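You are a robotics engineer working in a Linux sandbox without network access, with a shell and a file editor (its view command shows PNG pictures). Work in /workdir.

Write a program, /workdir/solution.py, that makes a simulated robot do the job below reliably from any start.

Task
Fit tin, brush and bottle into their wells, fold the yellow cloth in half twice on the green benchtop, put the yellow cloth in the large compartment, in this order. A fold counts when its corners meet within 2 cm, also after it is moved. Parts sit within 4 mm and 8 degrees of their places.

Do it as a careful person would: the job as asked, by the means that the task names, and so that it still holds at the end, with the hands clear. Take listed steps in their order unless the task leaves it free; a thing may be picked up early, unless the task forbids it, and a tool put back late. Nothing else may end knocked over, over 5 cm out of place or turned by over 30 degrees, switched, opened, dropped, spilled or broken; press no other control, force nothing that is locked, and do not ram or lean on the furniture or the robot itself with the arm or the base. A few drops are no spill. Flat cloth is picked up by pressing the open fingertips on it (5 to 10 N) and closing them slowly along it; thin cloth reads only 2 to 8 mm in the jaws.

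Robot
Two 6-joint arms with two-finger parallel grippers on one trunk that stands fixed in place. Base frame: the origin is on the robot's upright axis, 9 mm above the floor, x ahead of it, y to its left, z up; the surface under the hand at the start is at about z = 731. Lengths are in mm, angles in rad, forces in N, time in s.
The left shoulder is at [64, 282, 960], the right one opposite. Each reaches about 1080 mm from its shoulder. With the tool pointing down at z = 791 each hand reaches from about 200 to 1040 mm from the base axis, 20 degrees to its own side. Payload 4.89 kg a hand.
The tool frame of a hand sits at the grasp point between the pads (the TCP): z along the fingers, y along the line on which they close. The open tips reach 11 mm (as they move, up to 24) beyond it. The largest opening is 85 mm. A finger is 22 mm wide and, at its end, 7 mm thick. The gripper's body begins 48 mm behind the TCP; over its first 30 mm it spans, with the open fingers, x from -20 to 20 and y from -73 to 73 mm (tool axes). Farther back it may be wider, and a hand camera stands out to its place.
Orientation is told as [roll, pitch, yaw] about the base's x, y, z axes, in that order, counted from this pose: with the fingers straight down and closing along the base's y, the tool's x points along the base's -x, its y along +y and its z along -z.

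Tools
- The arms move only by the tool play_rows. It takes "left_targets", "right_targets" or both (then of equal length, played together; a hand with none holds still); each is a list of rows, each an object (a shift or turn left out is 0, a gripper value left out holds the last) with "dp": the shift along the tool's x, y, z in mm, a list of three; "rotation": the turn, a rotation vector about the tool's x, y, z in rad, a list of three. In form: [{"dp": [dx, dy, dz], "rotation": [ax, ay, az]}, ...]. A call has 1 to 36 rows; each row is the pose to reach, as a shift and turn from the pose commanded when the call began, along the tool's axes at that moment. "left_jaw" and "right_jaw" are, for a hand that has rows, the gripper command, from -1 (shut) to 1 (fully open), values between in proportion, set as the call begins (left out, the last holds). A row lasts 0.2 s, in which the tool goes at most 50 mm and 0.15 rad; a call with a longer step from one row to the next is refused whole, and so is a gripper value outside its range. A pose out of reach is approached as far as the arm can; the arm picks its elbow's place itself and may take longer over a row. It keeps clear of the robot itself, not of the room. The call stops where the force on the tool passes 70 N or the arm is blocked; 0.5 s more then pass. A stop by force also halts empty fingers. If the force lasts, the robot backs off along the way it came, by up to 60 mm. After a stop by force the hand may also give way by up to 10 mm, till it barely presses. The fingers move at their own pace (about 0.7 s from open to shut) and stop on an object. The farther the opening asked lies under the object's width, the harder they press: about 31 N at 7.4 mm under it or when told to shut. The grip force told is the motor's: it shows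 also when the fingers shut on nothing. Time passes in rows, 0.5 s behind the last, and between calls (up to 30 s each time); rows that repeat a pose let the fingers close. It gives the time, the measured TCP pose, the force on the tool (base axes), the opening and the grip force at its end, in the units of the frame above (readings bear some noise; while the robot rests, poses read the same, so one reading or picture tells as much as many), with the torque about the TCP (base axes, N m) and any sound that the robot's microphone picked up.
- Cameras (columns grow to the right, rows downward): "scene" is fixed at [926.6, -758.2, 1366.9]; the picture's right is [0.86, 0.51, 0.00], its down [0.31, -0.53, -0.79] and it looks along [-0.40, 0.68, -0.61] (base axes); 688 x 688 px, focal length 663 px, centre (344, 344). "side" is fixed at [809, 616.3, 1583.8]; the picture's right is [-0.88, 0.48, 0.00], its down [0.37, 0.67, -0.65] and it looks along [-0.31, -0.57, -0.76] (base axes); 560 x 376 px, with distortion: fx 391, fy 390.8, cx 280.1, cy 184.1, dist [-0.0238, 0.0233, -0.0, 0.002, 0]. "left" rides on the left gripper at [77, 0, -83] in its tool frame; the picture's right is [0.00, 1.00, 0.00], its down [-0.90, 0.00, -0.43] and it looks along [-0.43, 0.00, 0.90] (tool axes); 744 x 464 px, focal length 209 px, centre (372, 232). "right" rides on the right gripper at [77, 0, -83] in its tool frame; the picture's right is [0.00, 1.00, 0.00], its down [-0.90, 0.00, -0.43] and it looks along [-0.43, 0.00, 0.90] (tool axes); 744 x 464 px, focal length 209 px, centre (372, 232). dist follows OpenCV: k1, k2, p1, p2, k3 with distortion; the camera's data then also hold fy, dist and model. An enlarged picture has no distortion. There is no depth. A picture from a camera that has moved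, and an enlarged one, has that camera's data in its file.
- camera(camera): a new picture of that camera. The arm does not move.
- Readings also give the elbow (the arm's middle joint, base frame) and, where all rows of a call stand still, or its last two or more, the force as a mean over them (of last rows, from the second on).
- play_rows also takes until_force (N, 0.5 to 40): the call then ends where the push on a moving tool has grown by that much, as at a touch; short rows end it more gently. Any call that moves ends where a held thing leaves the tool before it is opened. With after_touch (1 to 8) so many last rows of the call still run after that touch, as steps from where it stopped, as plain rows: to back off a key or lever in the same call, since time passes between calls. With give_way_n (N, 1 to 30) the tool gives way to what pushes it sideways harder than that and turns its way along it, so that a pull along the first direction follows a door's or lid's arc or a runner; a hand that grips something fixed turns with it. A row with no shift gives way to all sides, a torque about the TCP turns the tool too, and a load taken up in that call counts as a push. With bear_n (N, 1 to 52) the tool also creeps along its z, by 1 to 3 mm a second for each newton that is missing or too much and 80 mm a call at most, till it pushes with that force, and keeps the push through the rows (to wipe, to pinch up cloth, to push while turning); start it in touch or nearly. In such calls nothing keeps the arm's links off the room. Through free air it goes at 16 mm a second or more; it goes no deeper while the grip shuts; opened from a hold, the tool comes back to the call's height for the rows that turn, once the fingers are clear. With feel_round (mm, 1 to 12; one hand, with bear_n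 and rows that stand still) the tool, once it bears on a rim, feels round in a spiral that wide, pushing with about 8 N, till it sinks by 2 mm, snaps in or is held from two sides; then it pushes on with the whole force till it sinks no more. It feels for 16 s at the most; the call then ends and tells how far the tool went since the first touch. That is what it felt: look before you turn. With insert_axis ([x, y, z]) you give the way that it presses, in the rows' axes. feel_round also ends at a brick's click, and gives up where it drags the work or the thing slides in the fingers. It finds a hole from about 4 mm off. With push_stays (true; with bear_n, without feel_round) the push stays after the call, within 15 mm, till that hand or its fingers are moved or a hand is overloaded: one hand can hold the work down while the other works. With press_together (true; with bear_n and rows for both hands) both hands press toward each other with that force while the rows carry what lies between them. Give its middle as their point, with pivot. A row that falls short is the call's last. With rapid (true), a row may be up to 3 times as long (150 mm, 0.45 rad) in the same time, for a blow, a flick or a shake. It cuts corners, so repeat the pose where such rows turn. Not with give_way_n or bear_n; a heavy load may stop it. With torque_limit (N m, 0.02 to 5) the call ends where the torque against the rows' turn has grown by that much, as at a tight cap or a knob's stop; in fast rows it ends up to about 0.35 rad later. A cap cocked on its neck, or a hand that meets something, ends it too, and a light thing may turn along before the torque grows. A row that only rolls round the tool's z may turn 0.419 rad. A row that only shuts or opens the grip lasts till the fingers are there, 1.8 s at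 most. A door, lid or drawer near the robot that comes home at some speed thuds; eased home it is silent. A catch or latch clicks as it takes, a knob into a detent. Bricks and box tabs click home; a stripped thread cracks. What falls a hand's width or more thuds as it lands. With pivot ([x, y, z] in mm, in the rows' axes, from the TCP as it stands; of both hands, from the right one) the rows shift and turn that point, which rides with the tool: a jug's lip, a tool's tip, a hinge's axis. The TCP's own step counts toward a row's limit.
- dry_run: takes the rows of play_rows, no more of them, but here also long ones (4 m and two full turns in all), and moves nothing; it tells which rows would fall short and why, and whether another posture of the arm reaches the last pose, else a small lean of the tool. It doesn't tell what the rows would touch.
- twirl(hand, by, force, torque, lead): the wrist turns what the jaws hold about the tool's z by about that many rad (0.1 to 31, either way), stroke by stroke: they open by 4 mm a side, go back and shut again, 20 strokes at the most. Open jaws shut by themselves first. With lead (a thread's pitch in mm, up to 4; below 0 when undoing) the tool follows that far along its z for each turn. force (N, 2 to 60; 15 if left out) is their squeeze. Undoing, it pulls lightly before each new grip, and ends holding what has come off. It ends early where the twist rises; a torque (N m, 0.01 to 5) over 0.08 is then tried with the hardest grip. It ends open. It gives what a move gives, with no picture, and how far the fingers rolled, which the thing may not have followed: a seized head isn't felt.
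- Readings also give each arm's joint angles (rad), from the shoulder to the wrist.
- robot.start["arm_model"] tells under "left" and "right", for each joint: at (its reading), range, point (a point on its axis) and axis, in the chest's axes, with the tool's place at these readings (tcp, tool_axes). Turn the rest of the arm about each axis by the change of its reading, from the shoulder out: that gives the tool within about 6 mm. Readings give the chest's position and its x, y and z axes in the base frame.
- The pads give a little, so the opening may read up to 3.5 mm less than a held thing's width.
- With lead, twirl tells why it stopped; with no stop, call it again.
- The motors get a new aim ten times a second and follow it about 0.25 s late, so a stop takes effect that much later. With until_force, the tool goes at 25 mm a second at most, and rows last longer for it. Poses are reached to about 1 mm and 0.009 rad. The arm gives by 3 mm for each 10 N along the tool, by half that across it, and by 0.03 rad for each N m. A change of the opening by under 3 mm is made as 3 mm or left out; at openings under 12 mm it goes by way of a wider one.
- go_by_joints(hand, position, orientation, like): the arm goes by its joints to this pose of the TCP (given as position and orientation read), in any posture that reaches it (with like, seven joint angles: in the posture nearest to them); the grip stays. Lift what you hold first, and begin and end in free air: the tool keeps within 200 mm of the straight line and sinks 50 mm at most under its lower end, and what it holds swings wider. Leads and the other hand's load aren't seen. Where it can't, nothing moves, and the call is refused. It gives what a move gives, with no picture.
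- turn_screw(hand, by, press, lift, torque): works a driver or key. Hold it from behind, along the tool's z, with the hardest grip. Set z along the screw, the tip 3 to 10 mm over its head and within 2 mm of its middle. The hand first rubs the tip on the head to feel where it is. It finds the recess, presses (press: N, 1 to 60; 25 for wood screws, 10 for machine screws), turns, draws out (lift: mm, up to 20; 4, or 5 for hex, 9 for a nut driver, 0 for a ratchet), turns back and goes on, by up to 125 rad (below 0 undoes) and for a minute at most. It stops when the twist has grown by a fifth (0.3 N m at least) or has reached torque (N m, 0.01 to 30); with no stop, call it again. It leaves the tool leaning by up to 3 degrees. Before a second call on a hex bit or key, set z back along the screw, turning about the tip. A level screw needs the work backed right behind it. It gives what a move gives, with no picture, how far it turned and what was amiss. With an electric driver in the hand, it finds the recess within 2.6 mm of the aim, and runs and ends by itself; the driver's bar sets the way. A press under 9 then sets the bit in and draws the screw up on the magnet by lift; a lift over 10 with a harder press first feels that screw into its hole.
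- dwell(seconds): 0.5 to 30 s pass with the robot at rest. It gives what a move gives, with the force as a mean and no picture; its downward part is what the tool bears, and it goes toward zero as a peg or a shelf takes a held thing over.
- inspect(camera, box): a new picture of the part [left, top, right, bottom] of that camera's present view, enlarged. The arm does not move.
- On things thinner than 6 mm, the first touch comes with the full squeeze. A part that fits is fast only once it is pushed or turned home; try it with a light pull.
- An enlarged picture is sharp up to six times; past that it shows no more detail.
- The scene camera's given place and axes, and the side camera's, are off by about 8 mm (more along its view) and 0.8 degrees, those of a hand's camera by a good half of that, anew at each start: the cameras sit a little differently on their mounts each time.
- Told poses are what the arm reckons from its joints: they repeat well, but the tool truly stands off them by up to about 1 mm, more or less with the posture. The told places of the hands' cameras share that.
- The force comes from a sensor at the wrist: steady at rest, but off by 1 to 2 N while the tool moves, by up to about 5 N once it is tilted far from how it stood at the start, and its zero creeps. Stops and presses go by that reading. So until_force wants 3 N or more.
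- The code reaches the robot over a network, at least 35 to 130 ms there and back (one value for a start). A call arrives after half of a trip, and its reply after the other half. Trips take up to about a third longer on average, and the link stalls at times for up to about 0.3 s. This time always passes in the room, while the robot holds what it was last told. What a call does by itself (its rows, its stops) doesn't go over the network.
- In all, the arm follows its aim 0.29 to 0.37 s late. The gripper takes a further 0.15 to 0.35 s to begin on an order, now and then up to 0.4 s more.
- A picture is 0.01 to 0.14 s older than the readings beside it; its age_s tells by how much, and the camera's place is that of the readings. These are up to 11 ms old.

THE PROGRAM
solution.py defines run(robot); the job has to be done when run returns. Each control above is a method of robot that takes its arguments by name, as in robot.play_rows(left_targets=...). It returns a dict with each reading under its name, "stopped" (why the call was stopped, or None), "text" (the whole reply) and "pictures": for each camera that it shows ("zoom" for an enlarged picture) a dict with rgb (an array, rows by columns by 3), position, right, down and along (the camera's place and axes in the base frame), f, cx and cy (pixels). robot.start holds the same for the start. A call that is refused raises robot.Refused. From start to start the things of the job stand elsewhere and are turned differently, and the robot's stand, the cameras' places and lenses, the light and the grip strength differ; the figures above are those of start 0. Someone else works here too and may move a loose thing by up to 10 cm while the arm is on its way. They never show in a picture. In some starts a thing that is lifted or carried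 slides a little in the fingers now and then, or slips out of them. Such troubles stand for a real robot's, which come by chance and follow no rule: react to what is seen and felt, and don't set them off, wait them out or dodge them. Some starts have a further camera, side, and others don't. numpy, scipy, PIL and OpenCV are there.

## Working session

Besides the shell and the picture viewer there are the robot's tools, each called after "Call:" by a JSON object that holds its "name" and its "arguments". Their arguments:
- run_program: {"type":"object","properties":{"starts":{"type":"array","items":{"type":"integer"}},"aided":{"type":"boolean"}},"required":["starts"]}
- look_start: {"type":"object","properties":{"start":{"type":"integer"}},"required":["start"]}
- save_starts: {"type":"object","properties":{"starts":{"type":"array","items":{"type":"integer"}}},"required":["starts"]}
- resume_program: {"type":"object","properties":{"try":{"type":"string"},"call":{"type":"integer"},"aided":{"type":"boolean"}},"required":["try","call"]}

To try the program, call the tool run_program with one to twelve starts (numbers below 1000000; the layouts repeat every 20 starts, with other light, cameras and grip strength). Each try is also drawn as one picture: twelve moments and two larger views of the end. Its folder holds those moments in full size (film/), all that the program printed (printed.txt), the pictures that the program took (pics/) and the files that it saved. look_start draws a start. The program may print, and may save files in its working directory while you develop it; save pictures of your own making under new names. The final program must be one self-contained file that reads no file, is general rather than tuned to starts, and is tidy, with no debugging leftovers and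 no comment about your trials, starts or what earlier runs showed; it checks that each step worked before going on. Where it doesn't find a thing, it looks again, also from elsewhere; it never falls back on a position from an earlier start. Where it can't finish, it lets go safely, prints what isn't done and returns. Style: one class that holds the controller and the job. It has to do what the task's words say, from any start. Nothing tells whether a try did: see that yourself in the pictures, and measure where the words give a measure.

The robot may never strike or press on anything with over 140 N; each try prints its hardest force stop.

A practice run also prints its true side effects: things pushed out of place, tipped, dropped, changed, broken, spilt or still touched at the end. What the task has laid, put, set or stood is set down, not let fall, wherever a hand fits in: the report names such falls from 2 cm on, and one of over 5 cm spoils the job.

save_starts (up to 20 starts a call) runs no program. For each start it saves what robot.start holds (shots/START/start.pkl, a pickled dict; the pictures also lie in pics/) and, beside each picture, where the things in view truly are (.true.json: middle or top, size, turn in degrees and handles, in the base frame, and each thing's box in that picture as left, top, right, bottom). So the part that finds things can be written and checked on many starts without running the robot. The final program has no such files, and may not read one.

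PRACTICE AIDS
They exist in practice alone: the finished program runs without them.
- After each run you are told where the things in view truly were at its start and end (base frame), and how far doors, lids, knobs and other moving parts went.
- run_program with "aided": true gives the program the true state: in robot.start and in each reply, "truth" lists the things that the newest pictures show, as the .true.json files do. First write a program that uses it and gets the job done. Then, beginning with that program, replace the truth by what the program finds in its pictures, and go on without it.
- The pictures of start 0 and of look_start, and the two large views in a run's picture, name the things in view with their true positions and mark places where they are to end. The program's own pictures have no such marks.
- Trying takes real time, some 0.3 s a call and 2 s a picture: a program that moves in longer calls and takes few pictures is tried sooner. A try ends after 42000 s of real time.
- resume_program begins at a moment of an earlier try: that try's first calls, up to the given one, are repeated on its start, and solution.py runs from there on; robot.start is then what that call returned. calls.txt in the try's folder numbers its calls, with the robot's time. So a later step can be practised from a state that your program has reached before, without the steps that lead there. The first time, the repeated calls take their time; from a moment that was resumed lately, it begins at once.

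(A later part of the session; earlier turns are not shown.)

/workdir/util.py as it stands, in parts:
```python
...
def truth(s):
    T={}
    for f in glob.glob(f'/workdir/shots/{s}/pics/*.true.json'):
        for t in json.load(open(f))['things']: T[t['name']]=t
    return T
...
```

View /workdir/view/cl.jpg

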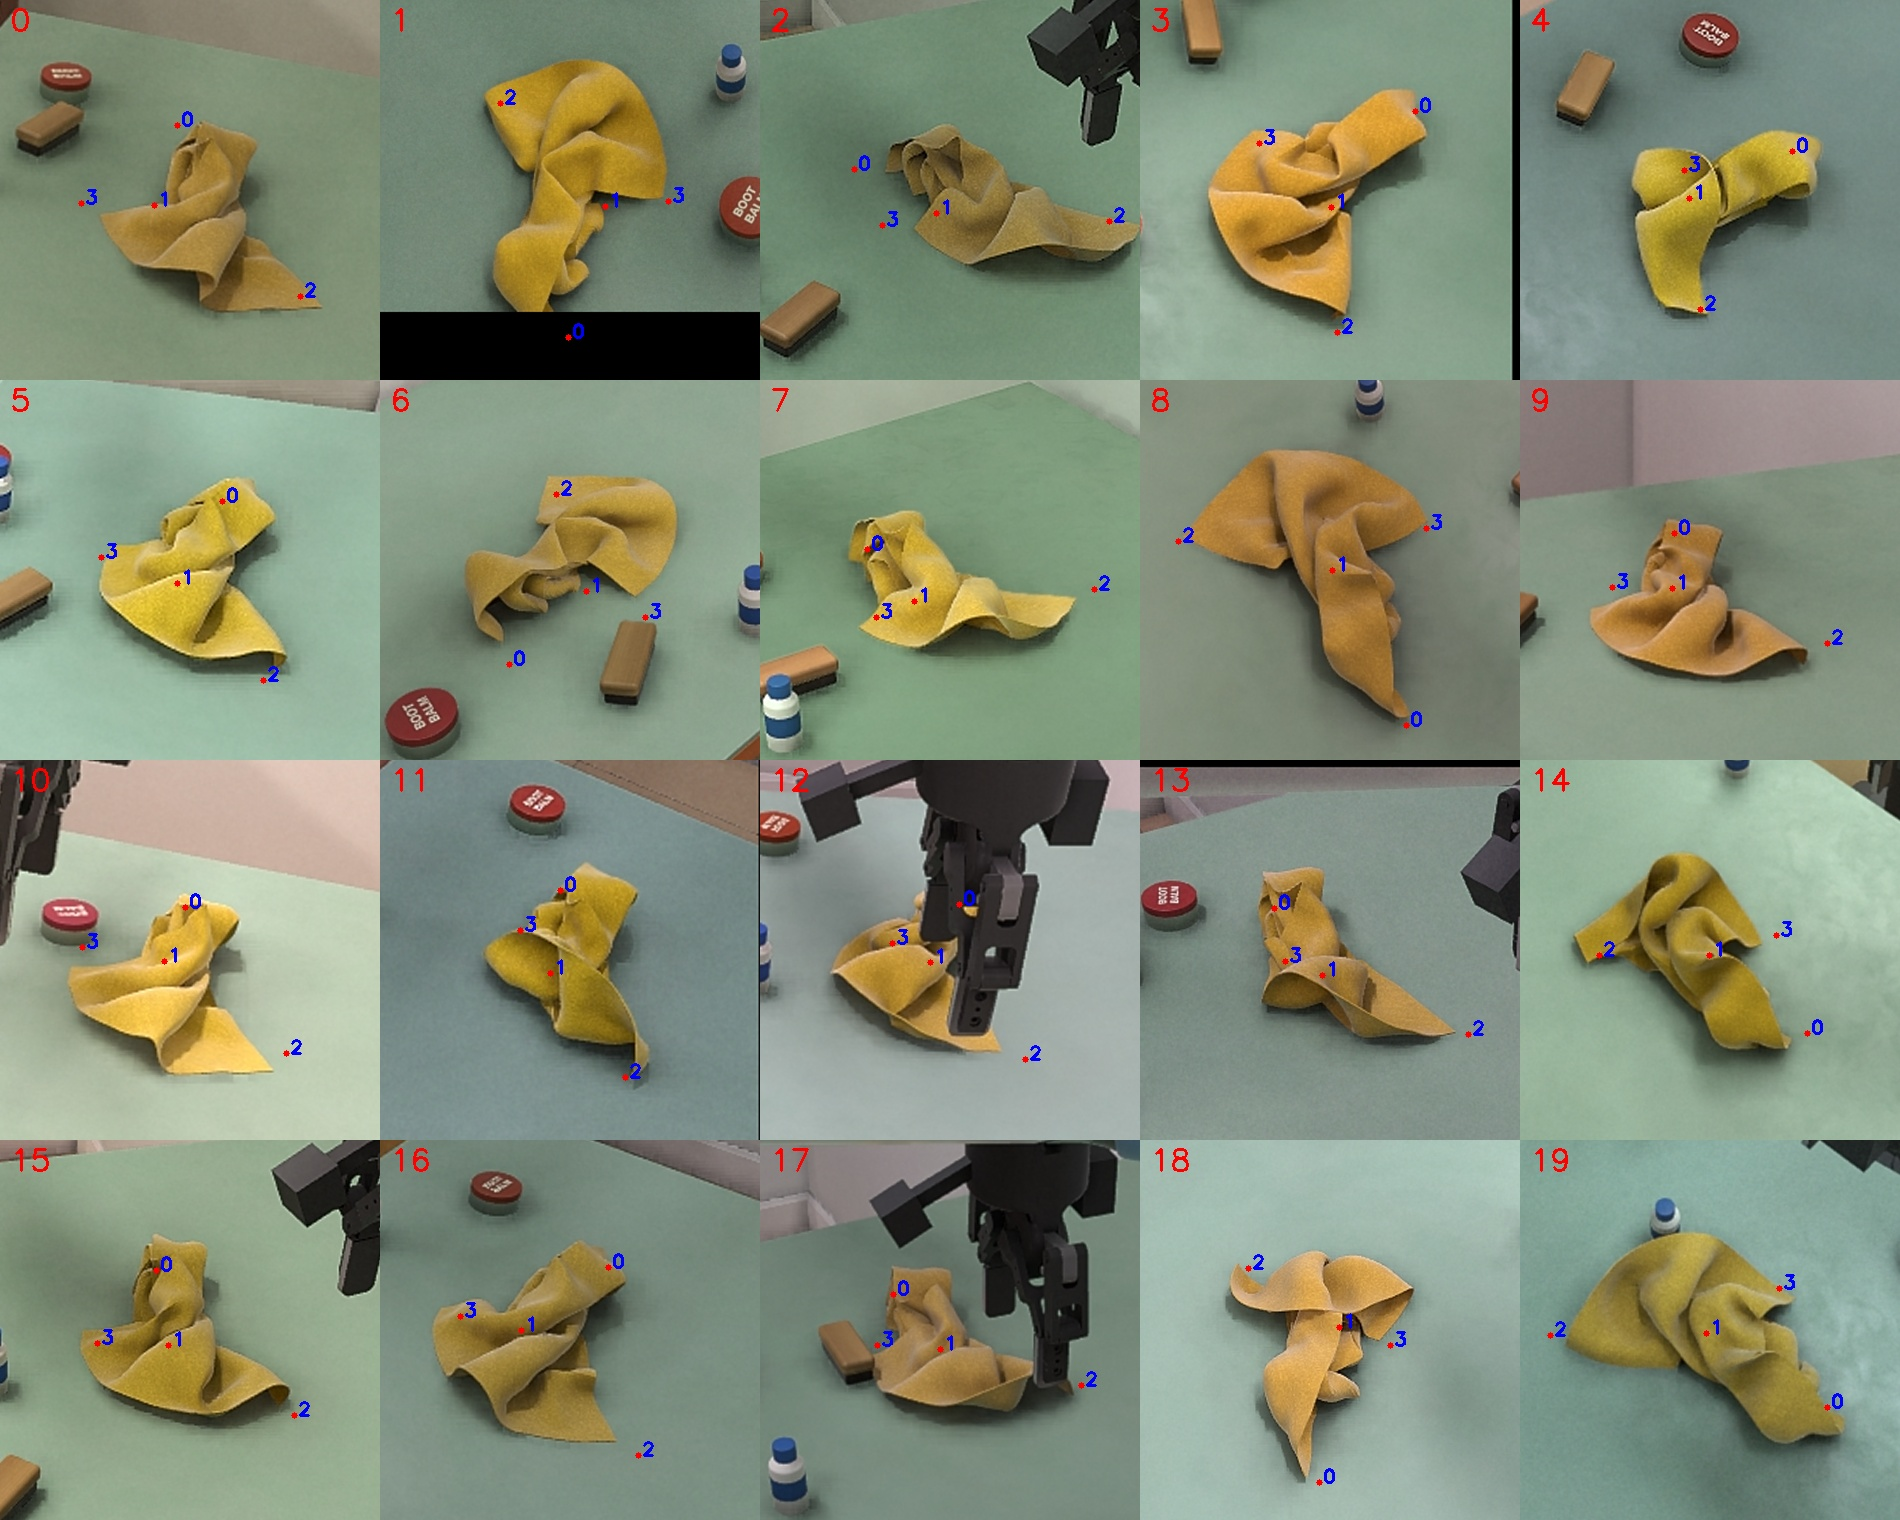

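```bash
cd /workdir; mkdir -p exp; cat > exp/base.py <<'E'
import time, pickle
import numpy as np, cv2
from scipy.spatial.transform import Rotation as Rot, Slerp
np.set_printoptions(precision=1, suppress=True, linewidth=200)
DOWN = np.diag([-1., 1., -1.])
HANDS = ('left', 'right')
def ori(yaw=0., pitch=0., roll=0.):
    return Rot.from_euler('xyz', [roll, pitch, yaw]).as_matrix() @ DOWN
def V(*a): return np.array(a, float)
class Base:
    def __init__(s, robot):
        s.robot = robot; s.state = dict(robot.start)
        s.cmd = {h: s.pose(h) for h in HANDS}
        s.truth = {}; s.note(robot.start); s.n = 0
    def note(s, r):
        for k, v in r.items():
            if k not in ('pictures',): s.state[k] = v
        t = r.get('truth')
        if t:
            for x in (t['things'] if isinstance(t, dict) else t): s.truth[x['name']] = x
        return r
    def pose(s, h):
        o = s.state[h + '_orientation']
        return np.array(s.state[h + '_position'], float), ori(o[2], o[1], o[0])
    def play(s, paths, jaws=None, **kw):
        n = max(len(p) for p in paths.values())
        for a in range(0, n, 36):
            args = dict(kw)
            last = {}
            for h, path in paths.items():
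                path = list(path) + [path[-1]] * (n - len(path))
                p0, R0 = s.cmd[h]
                args[h + '_targets'] = [dict(dp=(R0.T @ (p - p0)).tolist(), rotation=Rot.from_matrix(R0.T @ R).as_rotvec().tolist()) for p, R in path[a:a + 36]]
                last[h] = path[a:a + 36][-1]
                if jaws and h in jaws: args[h + '_jaw'] = float(np.clip(jaws[h] / 42.5 - 1, -1, 1))
            r = s.note(s.robot.play_rows(**args))
            for h in paths:
                s.cmd[h] = last[h]
                if r['stopped'] or 'bear_n' in kw or np.linalg.norm(s.pose(h)[0] - last[h][0]) > 6: s.cmd[h] = s.pose(h)
            if r['stopped']:
                print('stopped:', r['stopped']); break
        return r
    def line(s, a, b, step=40., n=None):
        ang = Rot.from_matrix(a[1].T @ b[1]).as_rotvec()
        if n is None: n = s.count(a, b, step)
        return [(a[0] + (b[0] - a[0]) * t, a[1] @ Rot.from_rotvec(ang * t).as_matrix()) for t in np.arange(1, n + 1) / n]
    def count(s, a, b, step):
        ang = Rot.from_matrix(a[1].T @ b[1]).magnitude()
        return int(max(1, np.ceil(np.linalg.norm(b[0] - a[0]) / step), np.ceil(ang / .14)))
    def move(s, step=40., jaws=None, hold=0, kw=None, **goals):
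        goals = {h: (np.array(g[0], float), s.cmd[h][1] if g[1] is None else g[1]) for h, g in goals.items()}
        n = max(s.count(s.cmd[h], g, step) for h, g in goals.items())
        return s.play({h: s.line(s.cmd[h], g, n=n) + [g] * hold for h, g in goals.items()}, jaws, **(kw or {}))
    def jaw(s, rows=3, kw=None, **j):
        return s.play({h: [s.cmd[h]] * rows for h in j}, j, **(kw or {}))
    def shot(s, cam, box=None):
        if box is None: return s.note(s.robot.camera(camera=cam))['pictures'][cam]
        return s.note(s.robot.inspect(camera=cam, box=[int(b) for b in box]))['pictures']['zoom']
    def save(s, pic, name):
        cv2.imwrite(name + '.png', pic['rgb'][:, :, ::-1])
        pickle.dump(dict(pic=dict(pic), truth=dict(s.truth), state={k: v for k, v in s.state.items() if k != 'truth'}), open(name + '.pkl', 'wb'))
    def say(s, tag):
        print(tag, 't=%.1f' % s.state['time'], *[f"| {h[0]} {np.array(s.state[h+'_position'])} w={s.state[h+'_width']} F={np.array(s.state[h+'_ft_force'])}" for h in HANDS])
        c = s.truth.get('yellow cloth')
        if c: print('     cloth', {k: v for k, v in c.items() if k in ('own_corners', 'lies_open', 'top_z')})
E
cat > exp/e1.py <<'E'
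def run(robot):
    s = Base(robot)
    print(robot.start.keys())
    c = s.truth['yellow cloth']; z = s.truth['green benchtop']['top'][2]
    t=time.time()
    r = s.move(left=(V(c['centre'][0]+30, c['centre'][1], z+280), ori()), right=(V(500,-300,z+300), ori()))
    print(r['text']); print(r.keys(), list(r['pictures'].keys()), time.time()-t)
    t=time.time()
    p = s.shot('left'); s.save(p,'a0'); print(time.time()-t)
    p = s.shot('left',[252,40,492,280]); s.save(p,'a1'); print({k:(v if k!='rgb' else v.shape) for k,v in p.items()})
    r = robot.dry_run(left_targets=[dict(dp=[0,-900,0]),dict(dp=[-500,0,0])]); print(r)
    q = np.array(c['own_corners'][2]); d = np.array(c['centre'])-q; d[2]=0; d/=np.linalg.norm(d)
    g = q+d*25
    yaw = np.arctan2(-d[1],-d[0])
    s.move(left=(V(g[0],g[1],z+50), ori(yaw)), jaws=dict(left=50)); s.say('over')
    s.save(s.shot('left'),'a2')
    r=s.move(left=(V(g[0],g[1],z), None), step=5, kw=dict(until_force=4)); s.say('touch'); print(r['text'])
    r=s.jaw(left=50, rows=3, kw=dict(bear_n=7)); s.say('bear'); print(r['text'])
    r=s.jaw(left=0, rows=6, kw=dict(bear_n=7)); s.say('shut'); print(r['text'])
    s.save(s.shot('left'),'a3')
    s.move(left=(V(g[0],g[1],z+100), None), step=20); s.say('lift')
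    s.save(s.shot('left'),'a4');s.save(s.shot('scene'),'a5')
    s.move(left=(V(720,100,z+500), ori()), step=30); s.say('lift')
    s.save(s.shot('scene'),'a6');s.save(s.shot('left'),'a7');s.save(s.shot('right'),'a8'); s.say('hang')
    print(s.truth)
E
cat exp/base.py exp/e1.py > solution.py
```

```text
(no output)
```

Call:
{"name": "run_program", "arguments": {"starts": [0], "aided": true}}

```text
start 0: the program ran to its end; ended at 19 s after 17 calls; force stops 0; side effects: care cloth is still touched; picture: runs/002_start0/film.png
truly, at the start (base frame, mm): red balm tin middle [557.0, 405.0, 743.0], turned 30.0 degrees; boot brush middle [581.0, 296.0, 745.0], turned 75.0 degrees; small oil bottle middle [532.0, 163.0, 764.0], turned -27.0 degrees; yellow cloth middle [764.0, 230.0, 752.0], its own corners [[713.0, 371.0, 736.0], [737.0, 219.0, 731.0], [889.0, 146.0, 731.0], [675.0, 188.0, 731.0]], 28% lying open; green benchtop top [816.0, -4.0, 731.0], turned -86.0 degrees; large compartment top [644.0, -351.0, 735.0], turned -86.0 degrees; black care box middle [684.0, -348.0, 746.0], turned -86.0 degrees
truly, at the end (base frame, mm): red balm tin middle [557.0, 405.0, 743.0], turned 30.0 degrees; boot brush middle [581.0, 296.0, 745.0], turned 75.0 degrees; small oil bottle middle [532.0, 163.0, 764.0], turned -27.0 degrees; yellow cloth middle [690.0, 103.0, 1013.0], its own corners [[628.0, 130.0, 813.0], [771.0, 117.0, 968.0], [736.0, 99.0, 1220.0], [759.0, 115.0, 927.0]], 12% lying open; green benchtop top [816.0, -4.0, 731.0], turned -86.0 degrees; large compartment top [644.0, -351.0, 735.0], turned -86.0 degrees; black care box middle [684.0, -348.0, 746.0], turned -86.0 degrees
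 1031.1]
right_orientation: [0.0, -0.002, 0.0]
right_ft_force: [0.2, 0.1, 0.0]
right_mean force: [0.33, -0.11, -0.05]
right_moment: [-0.01, 0.02, 0.01]
right_width: 85.1
right_gripper_force: 0.0
right_joint angles: [-0.031, -0.096, 0.0, 1.953, 1.857, 1.571, -0.033]
right_elbow: [18.9, -412.0, 1383.0]
left joints allow a turn about the tool's z of: [2.618, -3.491]
chest position: [-0.2, -0.1, 959.9]
chest axes: [[1.0, 0.0, 0.0002], [0.0, 1.0, 0.0001], [-0.0002, -0.0001, 1.0]]
lift t=14.4 | l [867.2 160.7 826.8] w=2.3 F=[ 0.2 -0.1 -0.3] | r [ 499.7 -299.9 1031. ] w=85.1 F=[ 0.2 -0.2 -0.1]
     cloth {'top_z': 820.0, 'own_corners': [[715.0, 374.0, 735.0], [740.0, 224.0, 738.0], [883.0, 151.0, 820.0], [682.0, 190.0, 731.0]], 'lies_open': 0.29}
lift t=18.2 | l [ 719.1   98.2 1226. ] w=2.3 F=[ 0.4  0.2 -0.9] | r [ 499.8 -299.9 1031. ] w=85.1 F=[ 0.2 -0.1  0. ]
     cloth {'top_z': 1219.0, 'own_corners': [[624.0, 115.0, 813.0], [757.0, 130.0, 965.0], [736.0, 99.0, 1219.0], [743.0, 127.0, 925.0]], 'lies_open': 0.11}
hang t=18.2 | l [ 719.1   98.2 1226. ] w=2.3 F=[ 0.4  0.2 -0.9] | r [ 499.8 -299.9 1031. ] w=85.1 F=[ 0.2 -0.1  0. ]
     cloth {'top_z': 1220.0, 'own_corners': [[627.0, 130.0, 813.0], [769.0, 119.0, 968.0], [736.0, 99.0, 1220.0], [757.0, 117.0, 927.0]], 'lies_open': 0.12}
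{'red balm tin': {'name': 'red balm tin', 'centre': [557.0, 405.0, 743.0], 'size': [56.0, 56.0, 25.0], 'yaw': 30.0, 'tilt': 0, 'foot_top_z': [731.0, 756.0]}, 'boot brush': {'name': 'boot brush', 'centre': [581.0, 296.0, 745.0], 'size': [80.0, 34.0, 28.0], 'yaw': 75.0, 'tilt': 0, 'foot_top_z': [731.0, 759.0]}, 'small oil bottle': {'name': 'small oil bottle', 'centre': [532.0, 163.0, 764.0], 'size': [30.0, 30.0, 66.0], 'yaw': -27.0, 'tilt': 0, 'foot_top_z': [731.0, 797.0]}, 'yellow cloth': {'name': 'yellow cloth', 'centre': [689.0, 104.0, 1013.0], 'corners': [[769.0, 119.0, 968.0], [675.0, 187.0, 904.0], [628.0, 117.0, 821.0], [682.0, 18.0, 900.0]], 'top_z': 1220.0, 'own_corners': [[627.0, 130.0, 813.0], [769.0, 119.0, 968.0], [736.0, 99.0, 1220.0], [757.0, 117.0, 927.0]], 'lies_open': 0.12}, 'green benchtop': {'name': 'green benchtop', 'top': [816.0, -4.0, 731.0], 'size': [1220.0, 690.0], 'yaw': -86.0}, 'large compartment': {'name': 'large compartment', 'top': [644.0, -351.0, 735.0], 'size': [204.0, 204.0], 'yaw': -86.0}, 'black care box': {'name': 'black care box', 'centre': [684.0, -348.0, 746.0], 'size': [212.0, 292.0, 30.0], 'yaw': -86.0, 'tilt': 0, 'foot_top_z': [731.0, 761.0]}}
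```

```bash
cd /workdir; ls -R runs/002_start0 | head -80; cat runs/002_start0/printed.txt | cut -c1-900 | head -130; cat runs/002_start0/calls.txt | cut -c1-200
```

```text
runs/002_start0:
a0.pkl
a0.png
a1.pkl
a1.png
a2.pkl
a2.png
a3.pkl
a3.png
a4.pkl
a4.png
a5.pkl
a5.png
a6.pkl
a6.png
a7.pkl
a7.png
a8.pkl
a8.png
calls.txt
film
film.png
pics
printed.txt
solution.py

runs/002_start0/film:
00_0s.png
01_0s.png
02_6s.png
03_6s.png
04_13s.png
05_13s.png
06_14s.png
07_14s.png
08_18s.png
09_18s.png
10_19s.png
11_19s.png

runs/002_start0/pics:
000_left.json
000_left.png
000_right.json
000_right.png
000_scene.json
000_scene.png
000_side.json
000_side.png
002_left.json
002_left.png
003_zoom.json
003_zoom.png
007_left.json
007_left.png
012_left.json
012_left.png
014_left.json
014_left.png
015_scene.json
015_scene.png
017_scene.json
017_scene.png
018_left.json
018_left.png
019_right.json
019_right.png
dict_keys(['stopped', 'text', 'time', 'left_position', 'left_orientation', 'left_ft_force', 'left_moment', 'left_width', 'left_gripper_force', 'left_joint angles', 'left_elbow', 'right_position', 'right_orientation', 'right_ft_force', 'right_moment', 'right_width', 'right_gripper_force', 'right_joint angles', 'right_elbow', 'chest position', 'chest axes', 'truth', 'pictures', 'arm_model'])
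time: 3.1
left_position: [793.8, 230.5, 1011.9]
left_orientation: [0.0, 0.0, 0.002]
left_ft_force: [0.1, -0.1, 0.1]
left_moment: [0.0, 0.02, 0.0]
left_width: 85.1
left_gripper_force: 0.1
left_joint angles: [0.075, 0.648, 0.0, 1.038, 1.688, 1.571, 0.075]
left_elbow: [315.0, 394.0, 1299.0]
right_position: [499.8, -299.9, 1031.0]
right_orientation: [0.0, -0.002, 0.002]
right_ft_force: [0.2, 0.6, 0.0]
right_moment: [-0.08, 0.02, -0.01]
right_width: 85.1
right_gripper_force: 0.0
right_joint angles: [-0.031, -0.096, 0.0, 1.951, 1.857, 1.571, -0.033]
right_elbow: [18.9, -412.0, 1383.0]
left joints allow a turn about the tool's z of: [3.142, -2.967]
right joints allow a turn about the tool's z of: [2.967, -2.967]
chest position: [0.0, -0.0, 959.9]
chest axes: [[1.0, 0.0, 0.0], [0.0, 1.0, 0.0], [0.0, 0.0, 1.0]]
dict_keys(['stopped', 'text', 'time', 'left_position', 'left_orientation', 'left_ft_force', 'left_moment', 'left_width', 'left_gripper_force', 'left_joint angles', 'left_elbow', 'right_position', 'right_orientation', 'right_ft_force', 'right_moment', 'right_width', 'right_gripper_force', 'right_joint angles', 'right_elbow', "left joints allow a turn about the tool's z of", "right joints allow a turn about the tool's z of", 'chest position', 'chest axes', 'truth', 'pictures']) [] 1.8789126873016357
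0.6008152961730957
{'position': array([ 717.6,  230.8, 1094.8]), 'right': array([-0.,  1., -0.]), 'down': array([0.9, 0. , 0.4]), 'along': array([ 0.4, -0. , -0.9]), 'f': 404.4, 'cx': 372.0, 'cy': 371.2, 'age_s': 0.085, 'rgb': (464, 744, 3)}
{'stopped': None, 'text': 'left hand would fall short: row 1, 2 (row 1: joint 3 at its end (1 is at the shoulder); short by 611.0 mm and 0.0 rad; no clear posture reaches the last pose from here)', 'left hand would fall short': 'row 1, 2 (row 1: joint 3 at its end (1 is at the shoulder); short by 611.0 mm and 0.0 rad; no clear posture reaches the last pose from here)', 'truth': [{'name': 'red balm tin', 'centre': [557.0, 405.0, 743.0], 'size': [56.0, 56.0, 25.0], 'yaw': 30.0, 'tilt': 0, 'foot_top_z': [731.0, 756.0]}, {'name': 'boot brush', 'centre': [581.0, 296.0, 745.0], 'size': [80.0, 34.0, 28.0], 'yaw': 75.0, 'tilt': 0, 'foot_top_z': [731.0, 759.0]}, {'name': 'small oil bottle', 'centre': [532.0, 163.0, 764.0], 'size': [30.0, 30.0, 66.0], 'yaw': -27.0, 'tilt': 0, 'foot_top_z': [731.0, 797.0]}, {'name': 'yellow cloth', 'centre': [764.0, 230.0, 752.0], 'corners': [[889.0, 146.0, 731.0],
over t=6.3 | l [868.5 159.5 781.5] w=50.4 F=[0.1 0.3 0.7] | r [ 499.8 -299.9 1031. ] w=85.1 F=[ 0.4 -0.3 -0.1]
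     cloth {'top_z': 799.0, 'own_corners': [[713.0, 371.0, 736.0], [737.0, 219.0, 731.0], [889.0, 146.0, 731.0], [675.0, 188.0, 731.0]], 'lies_open': 0.28}
stopped: stopped in row 8 (left hand): the force on the tool changed by as much as was asked; the commanded pose now lies on the row's line, as far along as the tool got
touch t=8.6 | l [868.4 159.7 752.9] w=50.4 F=[-0.1  0.   1.8] | r [ 499.7 -299.9 1031. ] w=85.1 F=[ 0.7  0.  -0.3]
     cloth {'top_z': 799.0, 'own_corners': [[713.0, 371.0, 736.0], [737.0, 219.0, 731.0], [889.0, 146.0, 731.0], [675.0, 188.0, 731.0]], 'lies_open': 0.28}
time: 8.6
left_position: [868.4, 159.7, 752.9]
left_orientation: [-0.007, 0.0, -0.592]
left_ft_force: [-0.1, 0.0, 1.8]
left_moment: [0.0, 0.03, 0.0]
left_width: 50.4
left_gripper_force: 0.8
left_joint angles: [0.152, 1.103, 0.0, 0.876, 1.979, 1.564, -0.442]
left_elbow: [433.7, 355.9, 1151.0]
right_position: [499.7, -299.9, 1031.0]
right_orientation: [0.0, -0.002, 0.0]
right_ft_force: [0.7, 0.0, -0.3]
right_moment: [0.0, 0.09, 0.0]
right_width: 85.1
right_gripper_force: 0.1
right_joint angles: [-0.031, -0.096, 0.0, 1.953, 1.857, 1.571, -0.033]
right_elbow: [18.9, -412.0, 1383.0]
left joints allow a turn about the tool's z of: [2.618, -3.491]
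chest position: [0.0, -0.0, 959.9]
chest axes: [[1.0, 0.0, 0.0], [0.0, 1.0, 0.0], [0.0, 0.0, 1.0]]
stopped in row 8 (left hand): the force on the tool changed by as much as was asked; the commanded pose now lies on the row's line, as far along as the tool got
bear t=9.9 | l [868.6 159.8 752.6] w=50.8 F=[-1.1  0.7  6.2] | r [ 499.6 -299.9 1031.1] w=85.1 F=[ 0.2  0.  -0.3]
     cloth {'top_z': 799.0, 'own_corners': [[713.0, 371.0, 736.0], [737.0, 219.0, 731.0], [889.0, 146.0, 731.0], [675.0, 188.0, 731.0]], 'lies_open': 0.28}
time: 9.9
left_position: [868.6, 159.8, 752.6]
left_orientation: [-0.009, -0.002, -0.594]
left_ft_force: [-1.1, 0.7, 6.2]
left_mean force: [-0.67, 0.71, 4.74]
left_moment: [-0.1, 0.1, -0.03]
left_width: 50.8
left_gripper_force: 0.8
left_joint angles: [0.15, 1.105, 0.0, 0.876, 1.979, 1.562, -0.443]
left_elbow: [433.7, 355.9, 1151.0]
right_position: [499.6, -299.9, 1031.1]
right_orientation: [0.0, -0.002, 0.0]
right_ft_force: [0.2, 0.0, -0.3]
right_mean force: [0.29, -0.07, -0.02]
right_moment: [0.0, 0.02, 0.0]
right_width: 85.1
right_gripper_force: 0.2
right_joint angles: [-0.031, -0.096, 0.0, 1.953, 1.857, 1.571, -0.033]
right_elbow: [18.9, -412.0, 1383.0]
left joints allow a turn about the tool's z of: [2.618, -3.491]
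chest position: [-0.2, -0.0, 959.9]
chest axes: [[1.0, 0.0, 0.0002], [0.0, 1.0, 0.0], [-0.0002, 0.0, 1.0]]
shut t=12.8 | l [869.3 158.5 756.1] w=3.2 F=[-0.5 -1.7  7. ] | r [ 499.5 -300.  1031.1] w=85.1 F=[0.2 0.1 0. ]
     cloth {'top_z': 797.0, 'own_corners': [[714.0, 373.0, 737.0], [734.0, 220.0, 731.0], [886.0, 150.0, 749.0], [676.0, 188.0, 731.0]], 'lies_open': 0.28}
time: 12.8
left_position: [869.3, 158.5, 756.1]
left_orientation: [-0.004, -0.003, -0.597]
left_ft_force: [-0.5, -1.7, 7.0]
left_mean force: [-0.27, -1.64, 7.05]
left_moment: [-0.07, -0.04, -0.01]
left_width: 3.2
left_gripper_force: 30.7
left_joint angles: [0.152, 1.101, 0.0, 0.874, 1.977, 1.567, -0.443]
left_elbow: [433.9, 354.9, 1152.0]
right_position: [499.5, -300.0, 1031.1]
right_orientation: [0.0, -0.002, 0.0]
right_ft_force: [0.2, 0.1, 0.0]
right_mean force: [0.33, -0.11, -0.05]
right_moment: [-0.01, 0.02, 0.01]
right_width: 85.1
right_gripper_force: 0.0
right_joint angles: [-0.031, -0.096, 0.0, 1.953, 1.857, 1.571, -0.033]
right_elbow: [18.9, -412.0, 1383.0]
left joints allow a turn about the tool's z of: [2.618, -3.491]
chest position: [-0.2, -0.1, 959.9]
chest axes: [[1.0, 0.0, 0.0002], [0.0, 1.0, 0.0001], [-0.0002, -0.0001, 1.0]]
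lift t=14.4 | l [867.2 160.7 826.8] w=2.3 F=[ 0.2 -0.1 -0.3] | r [ 499.7 -299.9 1031. ] w=85.1 F=[ 0.2 -0.2 -0.1]
     cloth {'top_z': 820.0, 'own_corners': [[715.0, 374.0, 735.0], [740.0, 224.0, 738.0], [883.0, 151.0, 820.0], [682.0, 190.0, 731.0]], 'lies_open': 0.29}
lift t=18.2 | l [ 719.1   98.2 1226. ] w=2.3 F=[ 0.4  0.2 -0.9] | r [ 499.8 -299.9 1031. ] w=85.1 F=[ 0.2 -0.1  0. ]
     cloth {'top_z': 1219.0, 'own_corners': [[624.0, 115.0, 813.0], [757.0, 130.0, 965.0], [736.0, 99.0, 1219.0], [743.0, 127.0, 925.0]], 'lies_open': 0.11}
hang t=18.2 | l [ 719.1   98.2 1226. ] w=2.3 F=[ 0.4  0.2 -0.9] | r [ 499.8 -299.9 1031. ] w=85.1 F=[ 0.2 -0.1  0. ]
     cloth {'top_z': 1220.0, 'own_corners': [[627.0, 130.0, 813.0], [769.0, 119.0, 968.0], [736.0, 99.0, 1220.0], [757.0, 117.0, 927.0]], 'lies_open': 0.12}
{'red balm tin': {'name': 'red balm tin', 'centre': [557.0, 405.0, 743.0], 'size': [56.0, 56.0, 25.0], 'yaw': 30.0, 'tilt': 0, 'foot_top_z': [731.0, 756.0]}, 'boot brush': {'name': 'boot brush', 'centre': [581.0, 296.0, 745.0], 'size': [80.0, 34.0, 28.0], 'yaw': 75.0, 'tilt': 0, 'foot_top_z': [731.0, 759.0]}, 'small oil bottle': {'name': 'small oil bottle', 'centre': [532.0, 163.0, 764.0], 'size': [30.0, 30.0, 66.0], 'yaw': -27.0, 'tilt': 0, 'foot_top_z': [731.0, 797.0]}, 'yellow cloth': {'name': 'yellow cloth', 'centre': [689.0, 104.0, 1013.0], 'corners': [[769.0, 119.0, 968.0], [675.0, 187.0, 904.0], [628.0, 117.0, 821.0], [682.0, 18.0, 900.0]], 'top_z': 1220.0, 'own_corners': [[627.0, 130.0, 813.0], [769.0, 119.0, 968.0], [736.0, 99.0, 1220.0], [757.0, 117.0, 927.0]], 'lies_open': 0.12}, 'green benchtop': {'name': 'green benchtop', 'top': [816.0, -4.0, 731.0], 'size': [1220.0, 690.0],
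1 3.1 s play_rows
2 3.1 s camera
3 3.2 s inspect
4 3.3 s dry_run
5 6.3 s play_rows
6 6.3 s camera
7 8.6 s play_rows
8 9.9 s play_rows
9 12.8 s play_rows
10 12.8 s camera
11 14.4 s play_rows
12 14.4 s camera
13 14.5 s camera
14 18.2 s play_rows
15 18.3 s camera
16 18.4 s camera
17 18.5 s camera
```

View /workdir/runs/002_start0/film.png

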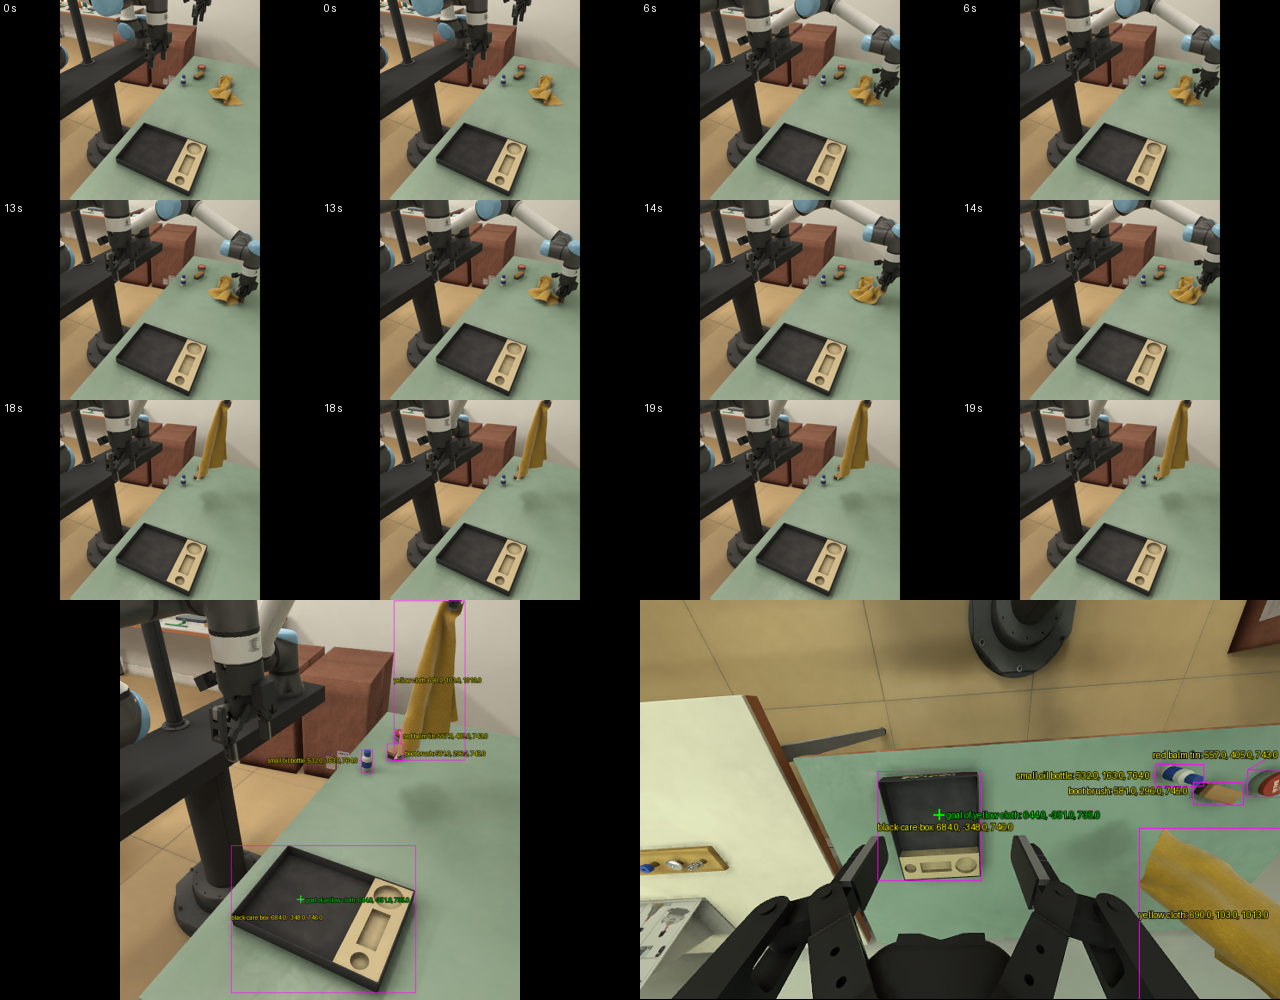

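```bash
cd /workdir; cat > mont.py <<'E'
import sys, cv2, numpy as np, os
# usage: mont.py out cols width files...
out, cols, w = sys.argv[1], int(sys.argv[2]), int(sys.argv[3])
ims=[cv2.imread(f) for f in sys.argv[4:]]
h=max(int(i.shape[0]*w/i.shape[1]) for i in ims)
if os.environ.get('H'): h=int(os.environ['H'])
res=[]
for f,i in zip(sys.argv[4:],ims):
    k=min(w/i.shape[1],h/i.shape[0]); i=cv2.resize(i,None,fx=k,fy=k,interpolation=cv2.INTER_AREA)
    c=np.zeros((h,w,3),np.uint8); i=i[:h,:w]; c[:i.shape[0],:i.shape[1]]=i
    cv2.putText(c,'/'.join(f.split('/')[-2:])[:-4].replace('start','s'),(4,14),0,.45,(0,0,255),1); res.append(c)
while len(res)%cols: res.append(res[0]*0)
cv2.imwrite(out,np.vstack([np.hstack(res[i:i+cols]) for i in range(0,len(res),cols)]),[cv2.IMWRITE_JPEG_QUALITY,88])
E
H=464 python3 mont.py view/m.jpg 2 744 runs/002_start0/a{0,1,2,3,4,7}.png
```

```text
(no output)
```

View /workdir/view/m.jpg

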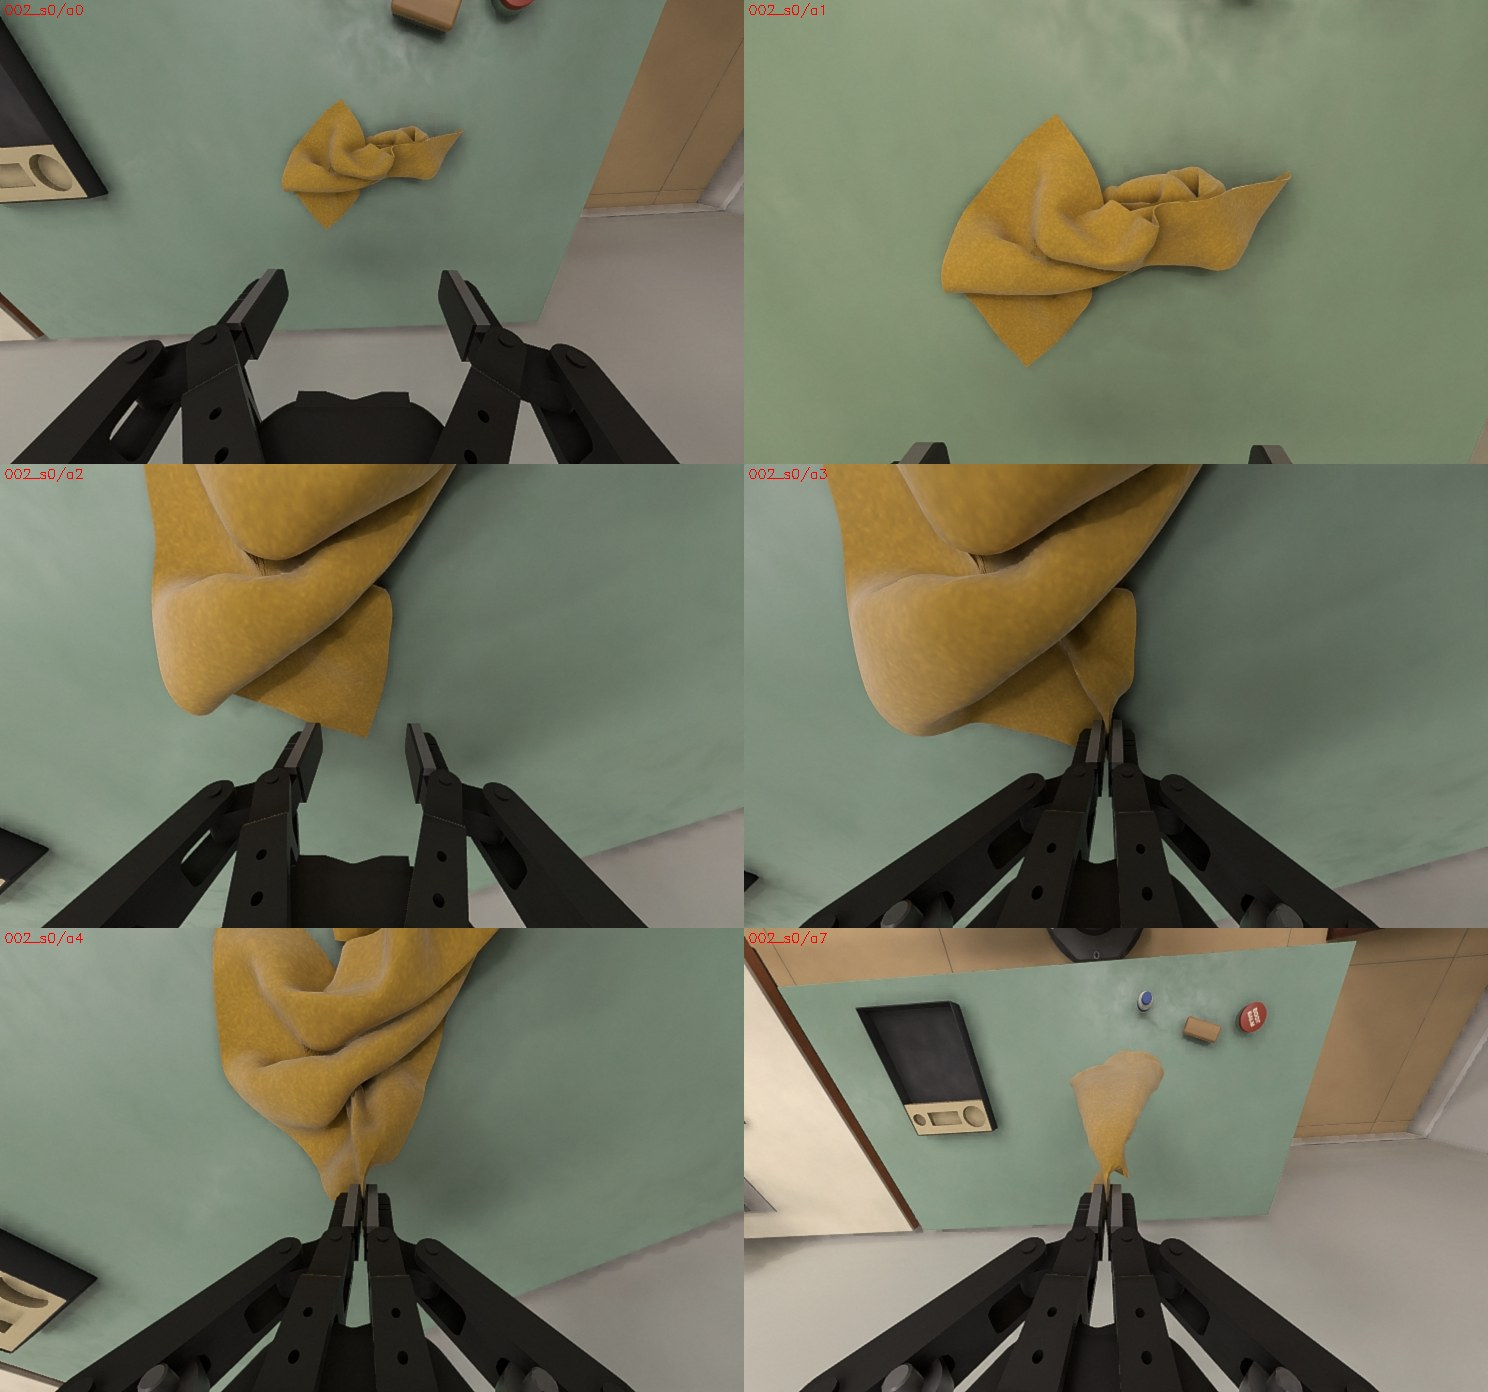

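```bash
cd /workdir; cat > exp/base.py <<'E'
import time, pickle
import numpy as np, cv2
from scipy.spatial.transform import Rotation as Rot
np.set_printoptions(precision=1, suppress=True, linewidth=200)
DOWN = np.diag([-1., 1., -1.])
HANDS = ('left', 'right')
BASE = dict(left=np.array([60., 420.]), right=np.array([60., -420.]))
def V(*a): return np.array(a, float)
def unit(v): return np.asarray(v, float) / max(np.linalg.norm(v), 1e-9)
def wrap(a, period=2*np.pi): return (a + period / 2) % period - period / 2
def ang(v): return np.arctan2(v[1], v[0])
def dirv(a): return V(np.cos(a), np.sin(a))
def P(xy, z, yaw=0., lean=(0., 0.)): return V(xy[0], xy[1], z, yaw, lean[0], lean[1])
def axes(q):
    # lean: the fingers point toward this horizontal direction by its length in rad
    return Rot.from_rotvec([q[5], -q[4], 0]).as_matrix() @ Rot.from_rotvec([0, 0, q[3]]).as_matrix() @ DOWN
def reach(h, q):
    R = axes(q); W = q[:3] - 242 * R[:, 2]; d = W[:2] - BASE[h]
    if np.linalg.norm(d) < 140: return -1e3, 0
    side = -1 if h == 'left' else 1
    az = ang(d) - side * np.arcsin(134 / np.linalg.norm(d))
    lat = V(-np.sin(az), np.cos(az), 0); a6 = unit(np.cross(R[:, 2], lat))
    w = W - 100 * a6
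    return 817 - np.hypot((w[:2] - BASE[h]) @ dirv(az), w[2] - 960), az
class Base:
    def __init__(s, robot):
        s.robot = robot; s.state = {}
        s.truth = {}; s.note(robot.start); s.n = 0
        s.cmd = {h: np.zeros(6) for h in HANDS}
        s.cmd = {h: s.pose(h) for h in HANDS}
    def note(s, r):
        for k, v in r.items():
            if k not in ('pictures',): s.state[k] = v
        t = r.get('truth')
        if t:
            for x in t: s.truth[x['name']] = x
        return r
    def pose(s, h):
        R = Rot.from_euler('xyz', s.state[h + '_orientation']).as_matrix() @ DOWN
        z = R[:, 2]; lean = unit(z[:2]) * np.arccos(np.clip(-z[2], -1, 1))
        x = Rot.from_rotvec([-lean[1], lean[0], 0]).as_matrix() @ R[:, 0]
        return V(*s.state[h + '_position'], s.cmd[h][3] + wrap(ang(-x) - s.cmd[h][3]), *lean)
    def play(s, paths, jaws=None, **kw):
        n = max(len(p) for p in paths.values())
        for a in range(0, n, 36):
            args = dict(kw); last = {}
            for h, path in paths.items():
                path = (list(path) + [path[-1]] * (n - len(path)))[a:a + 36]
                p0, R0 = s.cmd[h][:3], axes(s.cmd[h])
                args[h + '_targets'] = [dict(dp=(R0.T @ (q[:3] - p0)).tolist(), rotation=Rot.from_matrix(R0.T @ axes(q)).as_rotvec().tolist()) for q in path]
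                last[h] = path[-1]
                if jaws and h in jaws: args[h + '_jaw'] = float(np.clip(jaws[h] / 42.5 - 1, -1, 1))
            r = s.note(s.robot.play_rows(**args))
            for h in paths:
                s.cmd[h] = last[h].copy()
                off = np.linalg.norm(s.pose(h)[:3] - last[h][:3])
                if off > 10 and not r['stopped'] and 'bear_n' not in kw: print('SHORT', h, off, r['text'].split('\n')[-1])
                if r['stopped'] or 'bear_n' in kw or off > 6: s.cmd[h] = s.pose(h)
            if r['stopped']:
                if 'as much as was asked' not in r['stopped']: print('stopped:', r['stopped'])
                break
        return r
    def count(s, a, b, step):
        return int(max(1, np.ceil(np.linalg.norm((b - a)[:3]) / step), np.ceil((abs(b[3] - a[3]) + np.linalg.norm((b - a)[4:])) / .14)))
    def move(s, step=40., jaws=None, hold=0, kw=None, **goals):
        goals = {h: np.atleast_2d(g) for h, g in goals.items()}
        paths = {h: [] for h in goals}; cur = {h: s.cmd[h] for h in goals}
        for i in range(len(next(iter(goals.values())))):
            n = max(s.count(cur[h], g[i], step) for h, g in goals.items())
            for h, g in goals.items():
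                paths[h] += [cur[h] + (g[i] - cur[h]) * t for t in np.arange(1, n + 1) / n]; cur[h] = g[i]
        return s.play({h: p + [p[-1]] * hold for h, p in paths.items()}, jaws, **(kw or {}))
    def up(s, h, dz): return s.cmd[h] + V(0, 0, dz, 0, 0, 0)
    def atz(s, h, z):
        q = s.cmd[h].copy(); q[2] = z; return q
    def jaw(s, rows=3, kw=None, **j):
        return s.play({h: [s.cmd[h]] * rows for h in j}, j, **(kw or {}))
    def shot(s, cam, box=None):
        if box is None: return s.note(s.robot.camera(camera=cam))['pictures'][cam]
        return s.note(s.robot.inspect(camera=cam, box=[int(b) for b in box]))['pictures']['zoom']
    def save(s, pic, name):
        cv2.imwrite(name + '.png', pic['rgb'][:, :, ::-1])
        pickle.dump(dict(pic={k: v for k, v in pic.items() if k != 'rgb'}, truth=dict(s.truth), state={k: v for k, v in s.state.items() if k != 'truth'}), open(name + '.pkl', 'wb'))
    def snap(s, cam, name, box=None): s.save(s.shot(cam, box), name)
    def say(s, tag):
        print(tag, 't=%.1f' % s.state['time'], *[f"| {h[0]} {np.array(s.state[h+'_position'])} w={s.state[h+'_width']} F={np.array(s.state[h+'_ft_force'])}" for h in HANDS])
        c = s.truth.get('yellow cloth')
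        if c: print('     cloth', str([c[k] for k in ('own_corners', 'lies_open', 'top_z')]).replace('.0', ''))
    def corners(s): return np.array(s.truth['yellow cloth']['own_corners'])
    def frame(s):
        t = s.truth['green benchtop']; a = np.radians(t['yaw'] + 90)
        s.z = t['top'][2]; s.a = a; s.v = dirv(a); s.u = dirv(a + np.pi / 2); s.T = V(*t['top'][:2])
    def uv(s, u, v): return s.T + u * s.u + v * s.v
    def yaw_near(s, h, xy, yaw, period=np.pi):
        az = reach(h, P(xy, s.z + 20))[1]
        return az + wrap(yaw - az, period)
    def pinch(s, h, xy, yaw, gap=40, force=7, lean=(0, 0), tag=None):
        s.move(jaws={h: gap}, **{h: [P(xy, s.z + 110, yaw, lean), P(xy, s.z + 35, yaw, lean)]})
        if tag: s.snap(h, tag + '_pre')
        s.move(step=6, kw=dict(until_force=4), **{h: s.atz(h, s.z)})
        s.jaw(rows=3, kw=dict(bear_n=force), **{h: gap})
        s.jaw(rows=6, kw=dict(bear_n=force), **{h: 0})
        s.move(step=10, **{h: s.up(h, 20)})
        if tag: s.snap(h, tag + '_post')
        return s.state[h + '_width']
E
cat > exp/e2.py <<'E'
def run(robot):
    s = Base(robot); s.frame(); z = s.z
    s.move(right=P((450,-350), z+330, 0), left=s.atz('left', z+300))
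    k = 2
    for it, dyaw in enumerate((np.pi/2, 0, np.pi/4, np.pi/2)):
        c = s.corners(); mid = V(*s.truth['yellow cloth']['centre'][:2])
        d = unit(mid - c[k,:2]); g = c[k,:2] + 18 * d
        yaw = s.yaw_near('left', g, ang(d) + dyaw)
        print('reach', reach('left', P(g, z+20)))
        w = s.pinch('left', g, yaw, tag=f'p{it}'); s.say('pinched')
        s.move(left=s.atz('left', z+200))
        top = s.uv(-100, -170)
        s.move(left=P(top, z+470, yaw), hold=5); s.snap('scene', f'h{it}'); s.say('hang')
        s.move(left=[P(top, z+400, yaw), P(top + 60*s.u, z+330, yaw), P(top + 390*s.u, z+40, yaw), P(top + 420*s.u, z+28, yaw)], step=30)
        s.jaw(left=50); s.move(left=s.up('left', 60))
        s.move(left=P(s.uv(110,-130), z+300, s.a), jaws=dict(left=85))
        s.snap('left', f'l{it}', [180,20,564,260]); s.say('laid')
        k = (k + 2) % 4
E
cat exp/base.py exp/e2.py > solution.py
```

```text
(no output)
```

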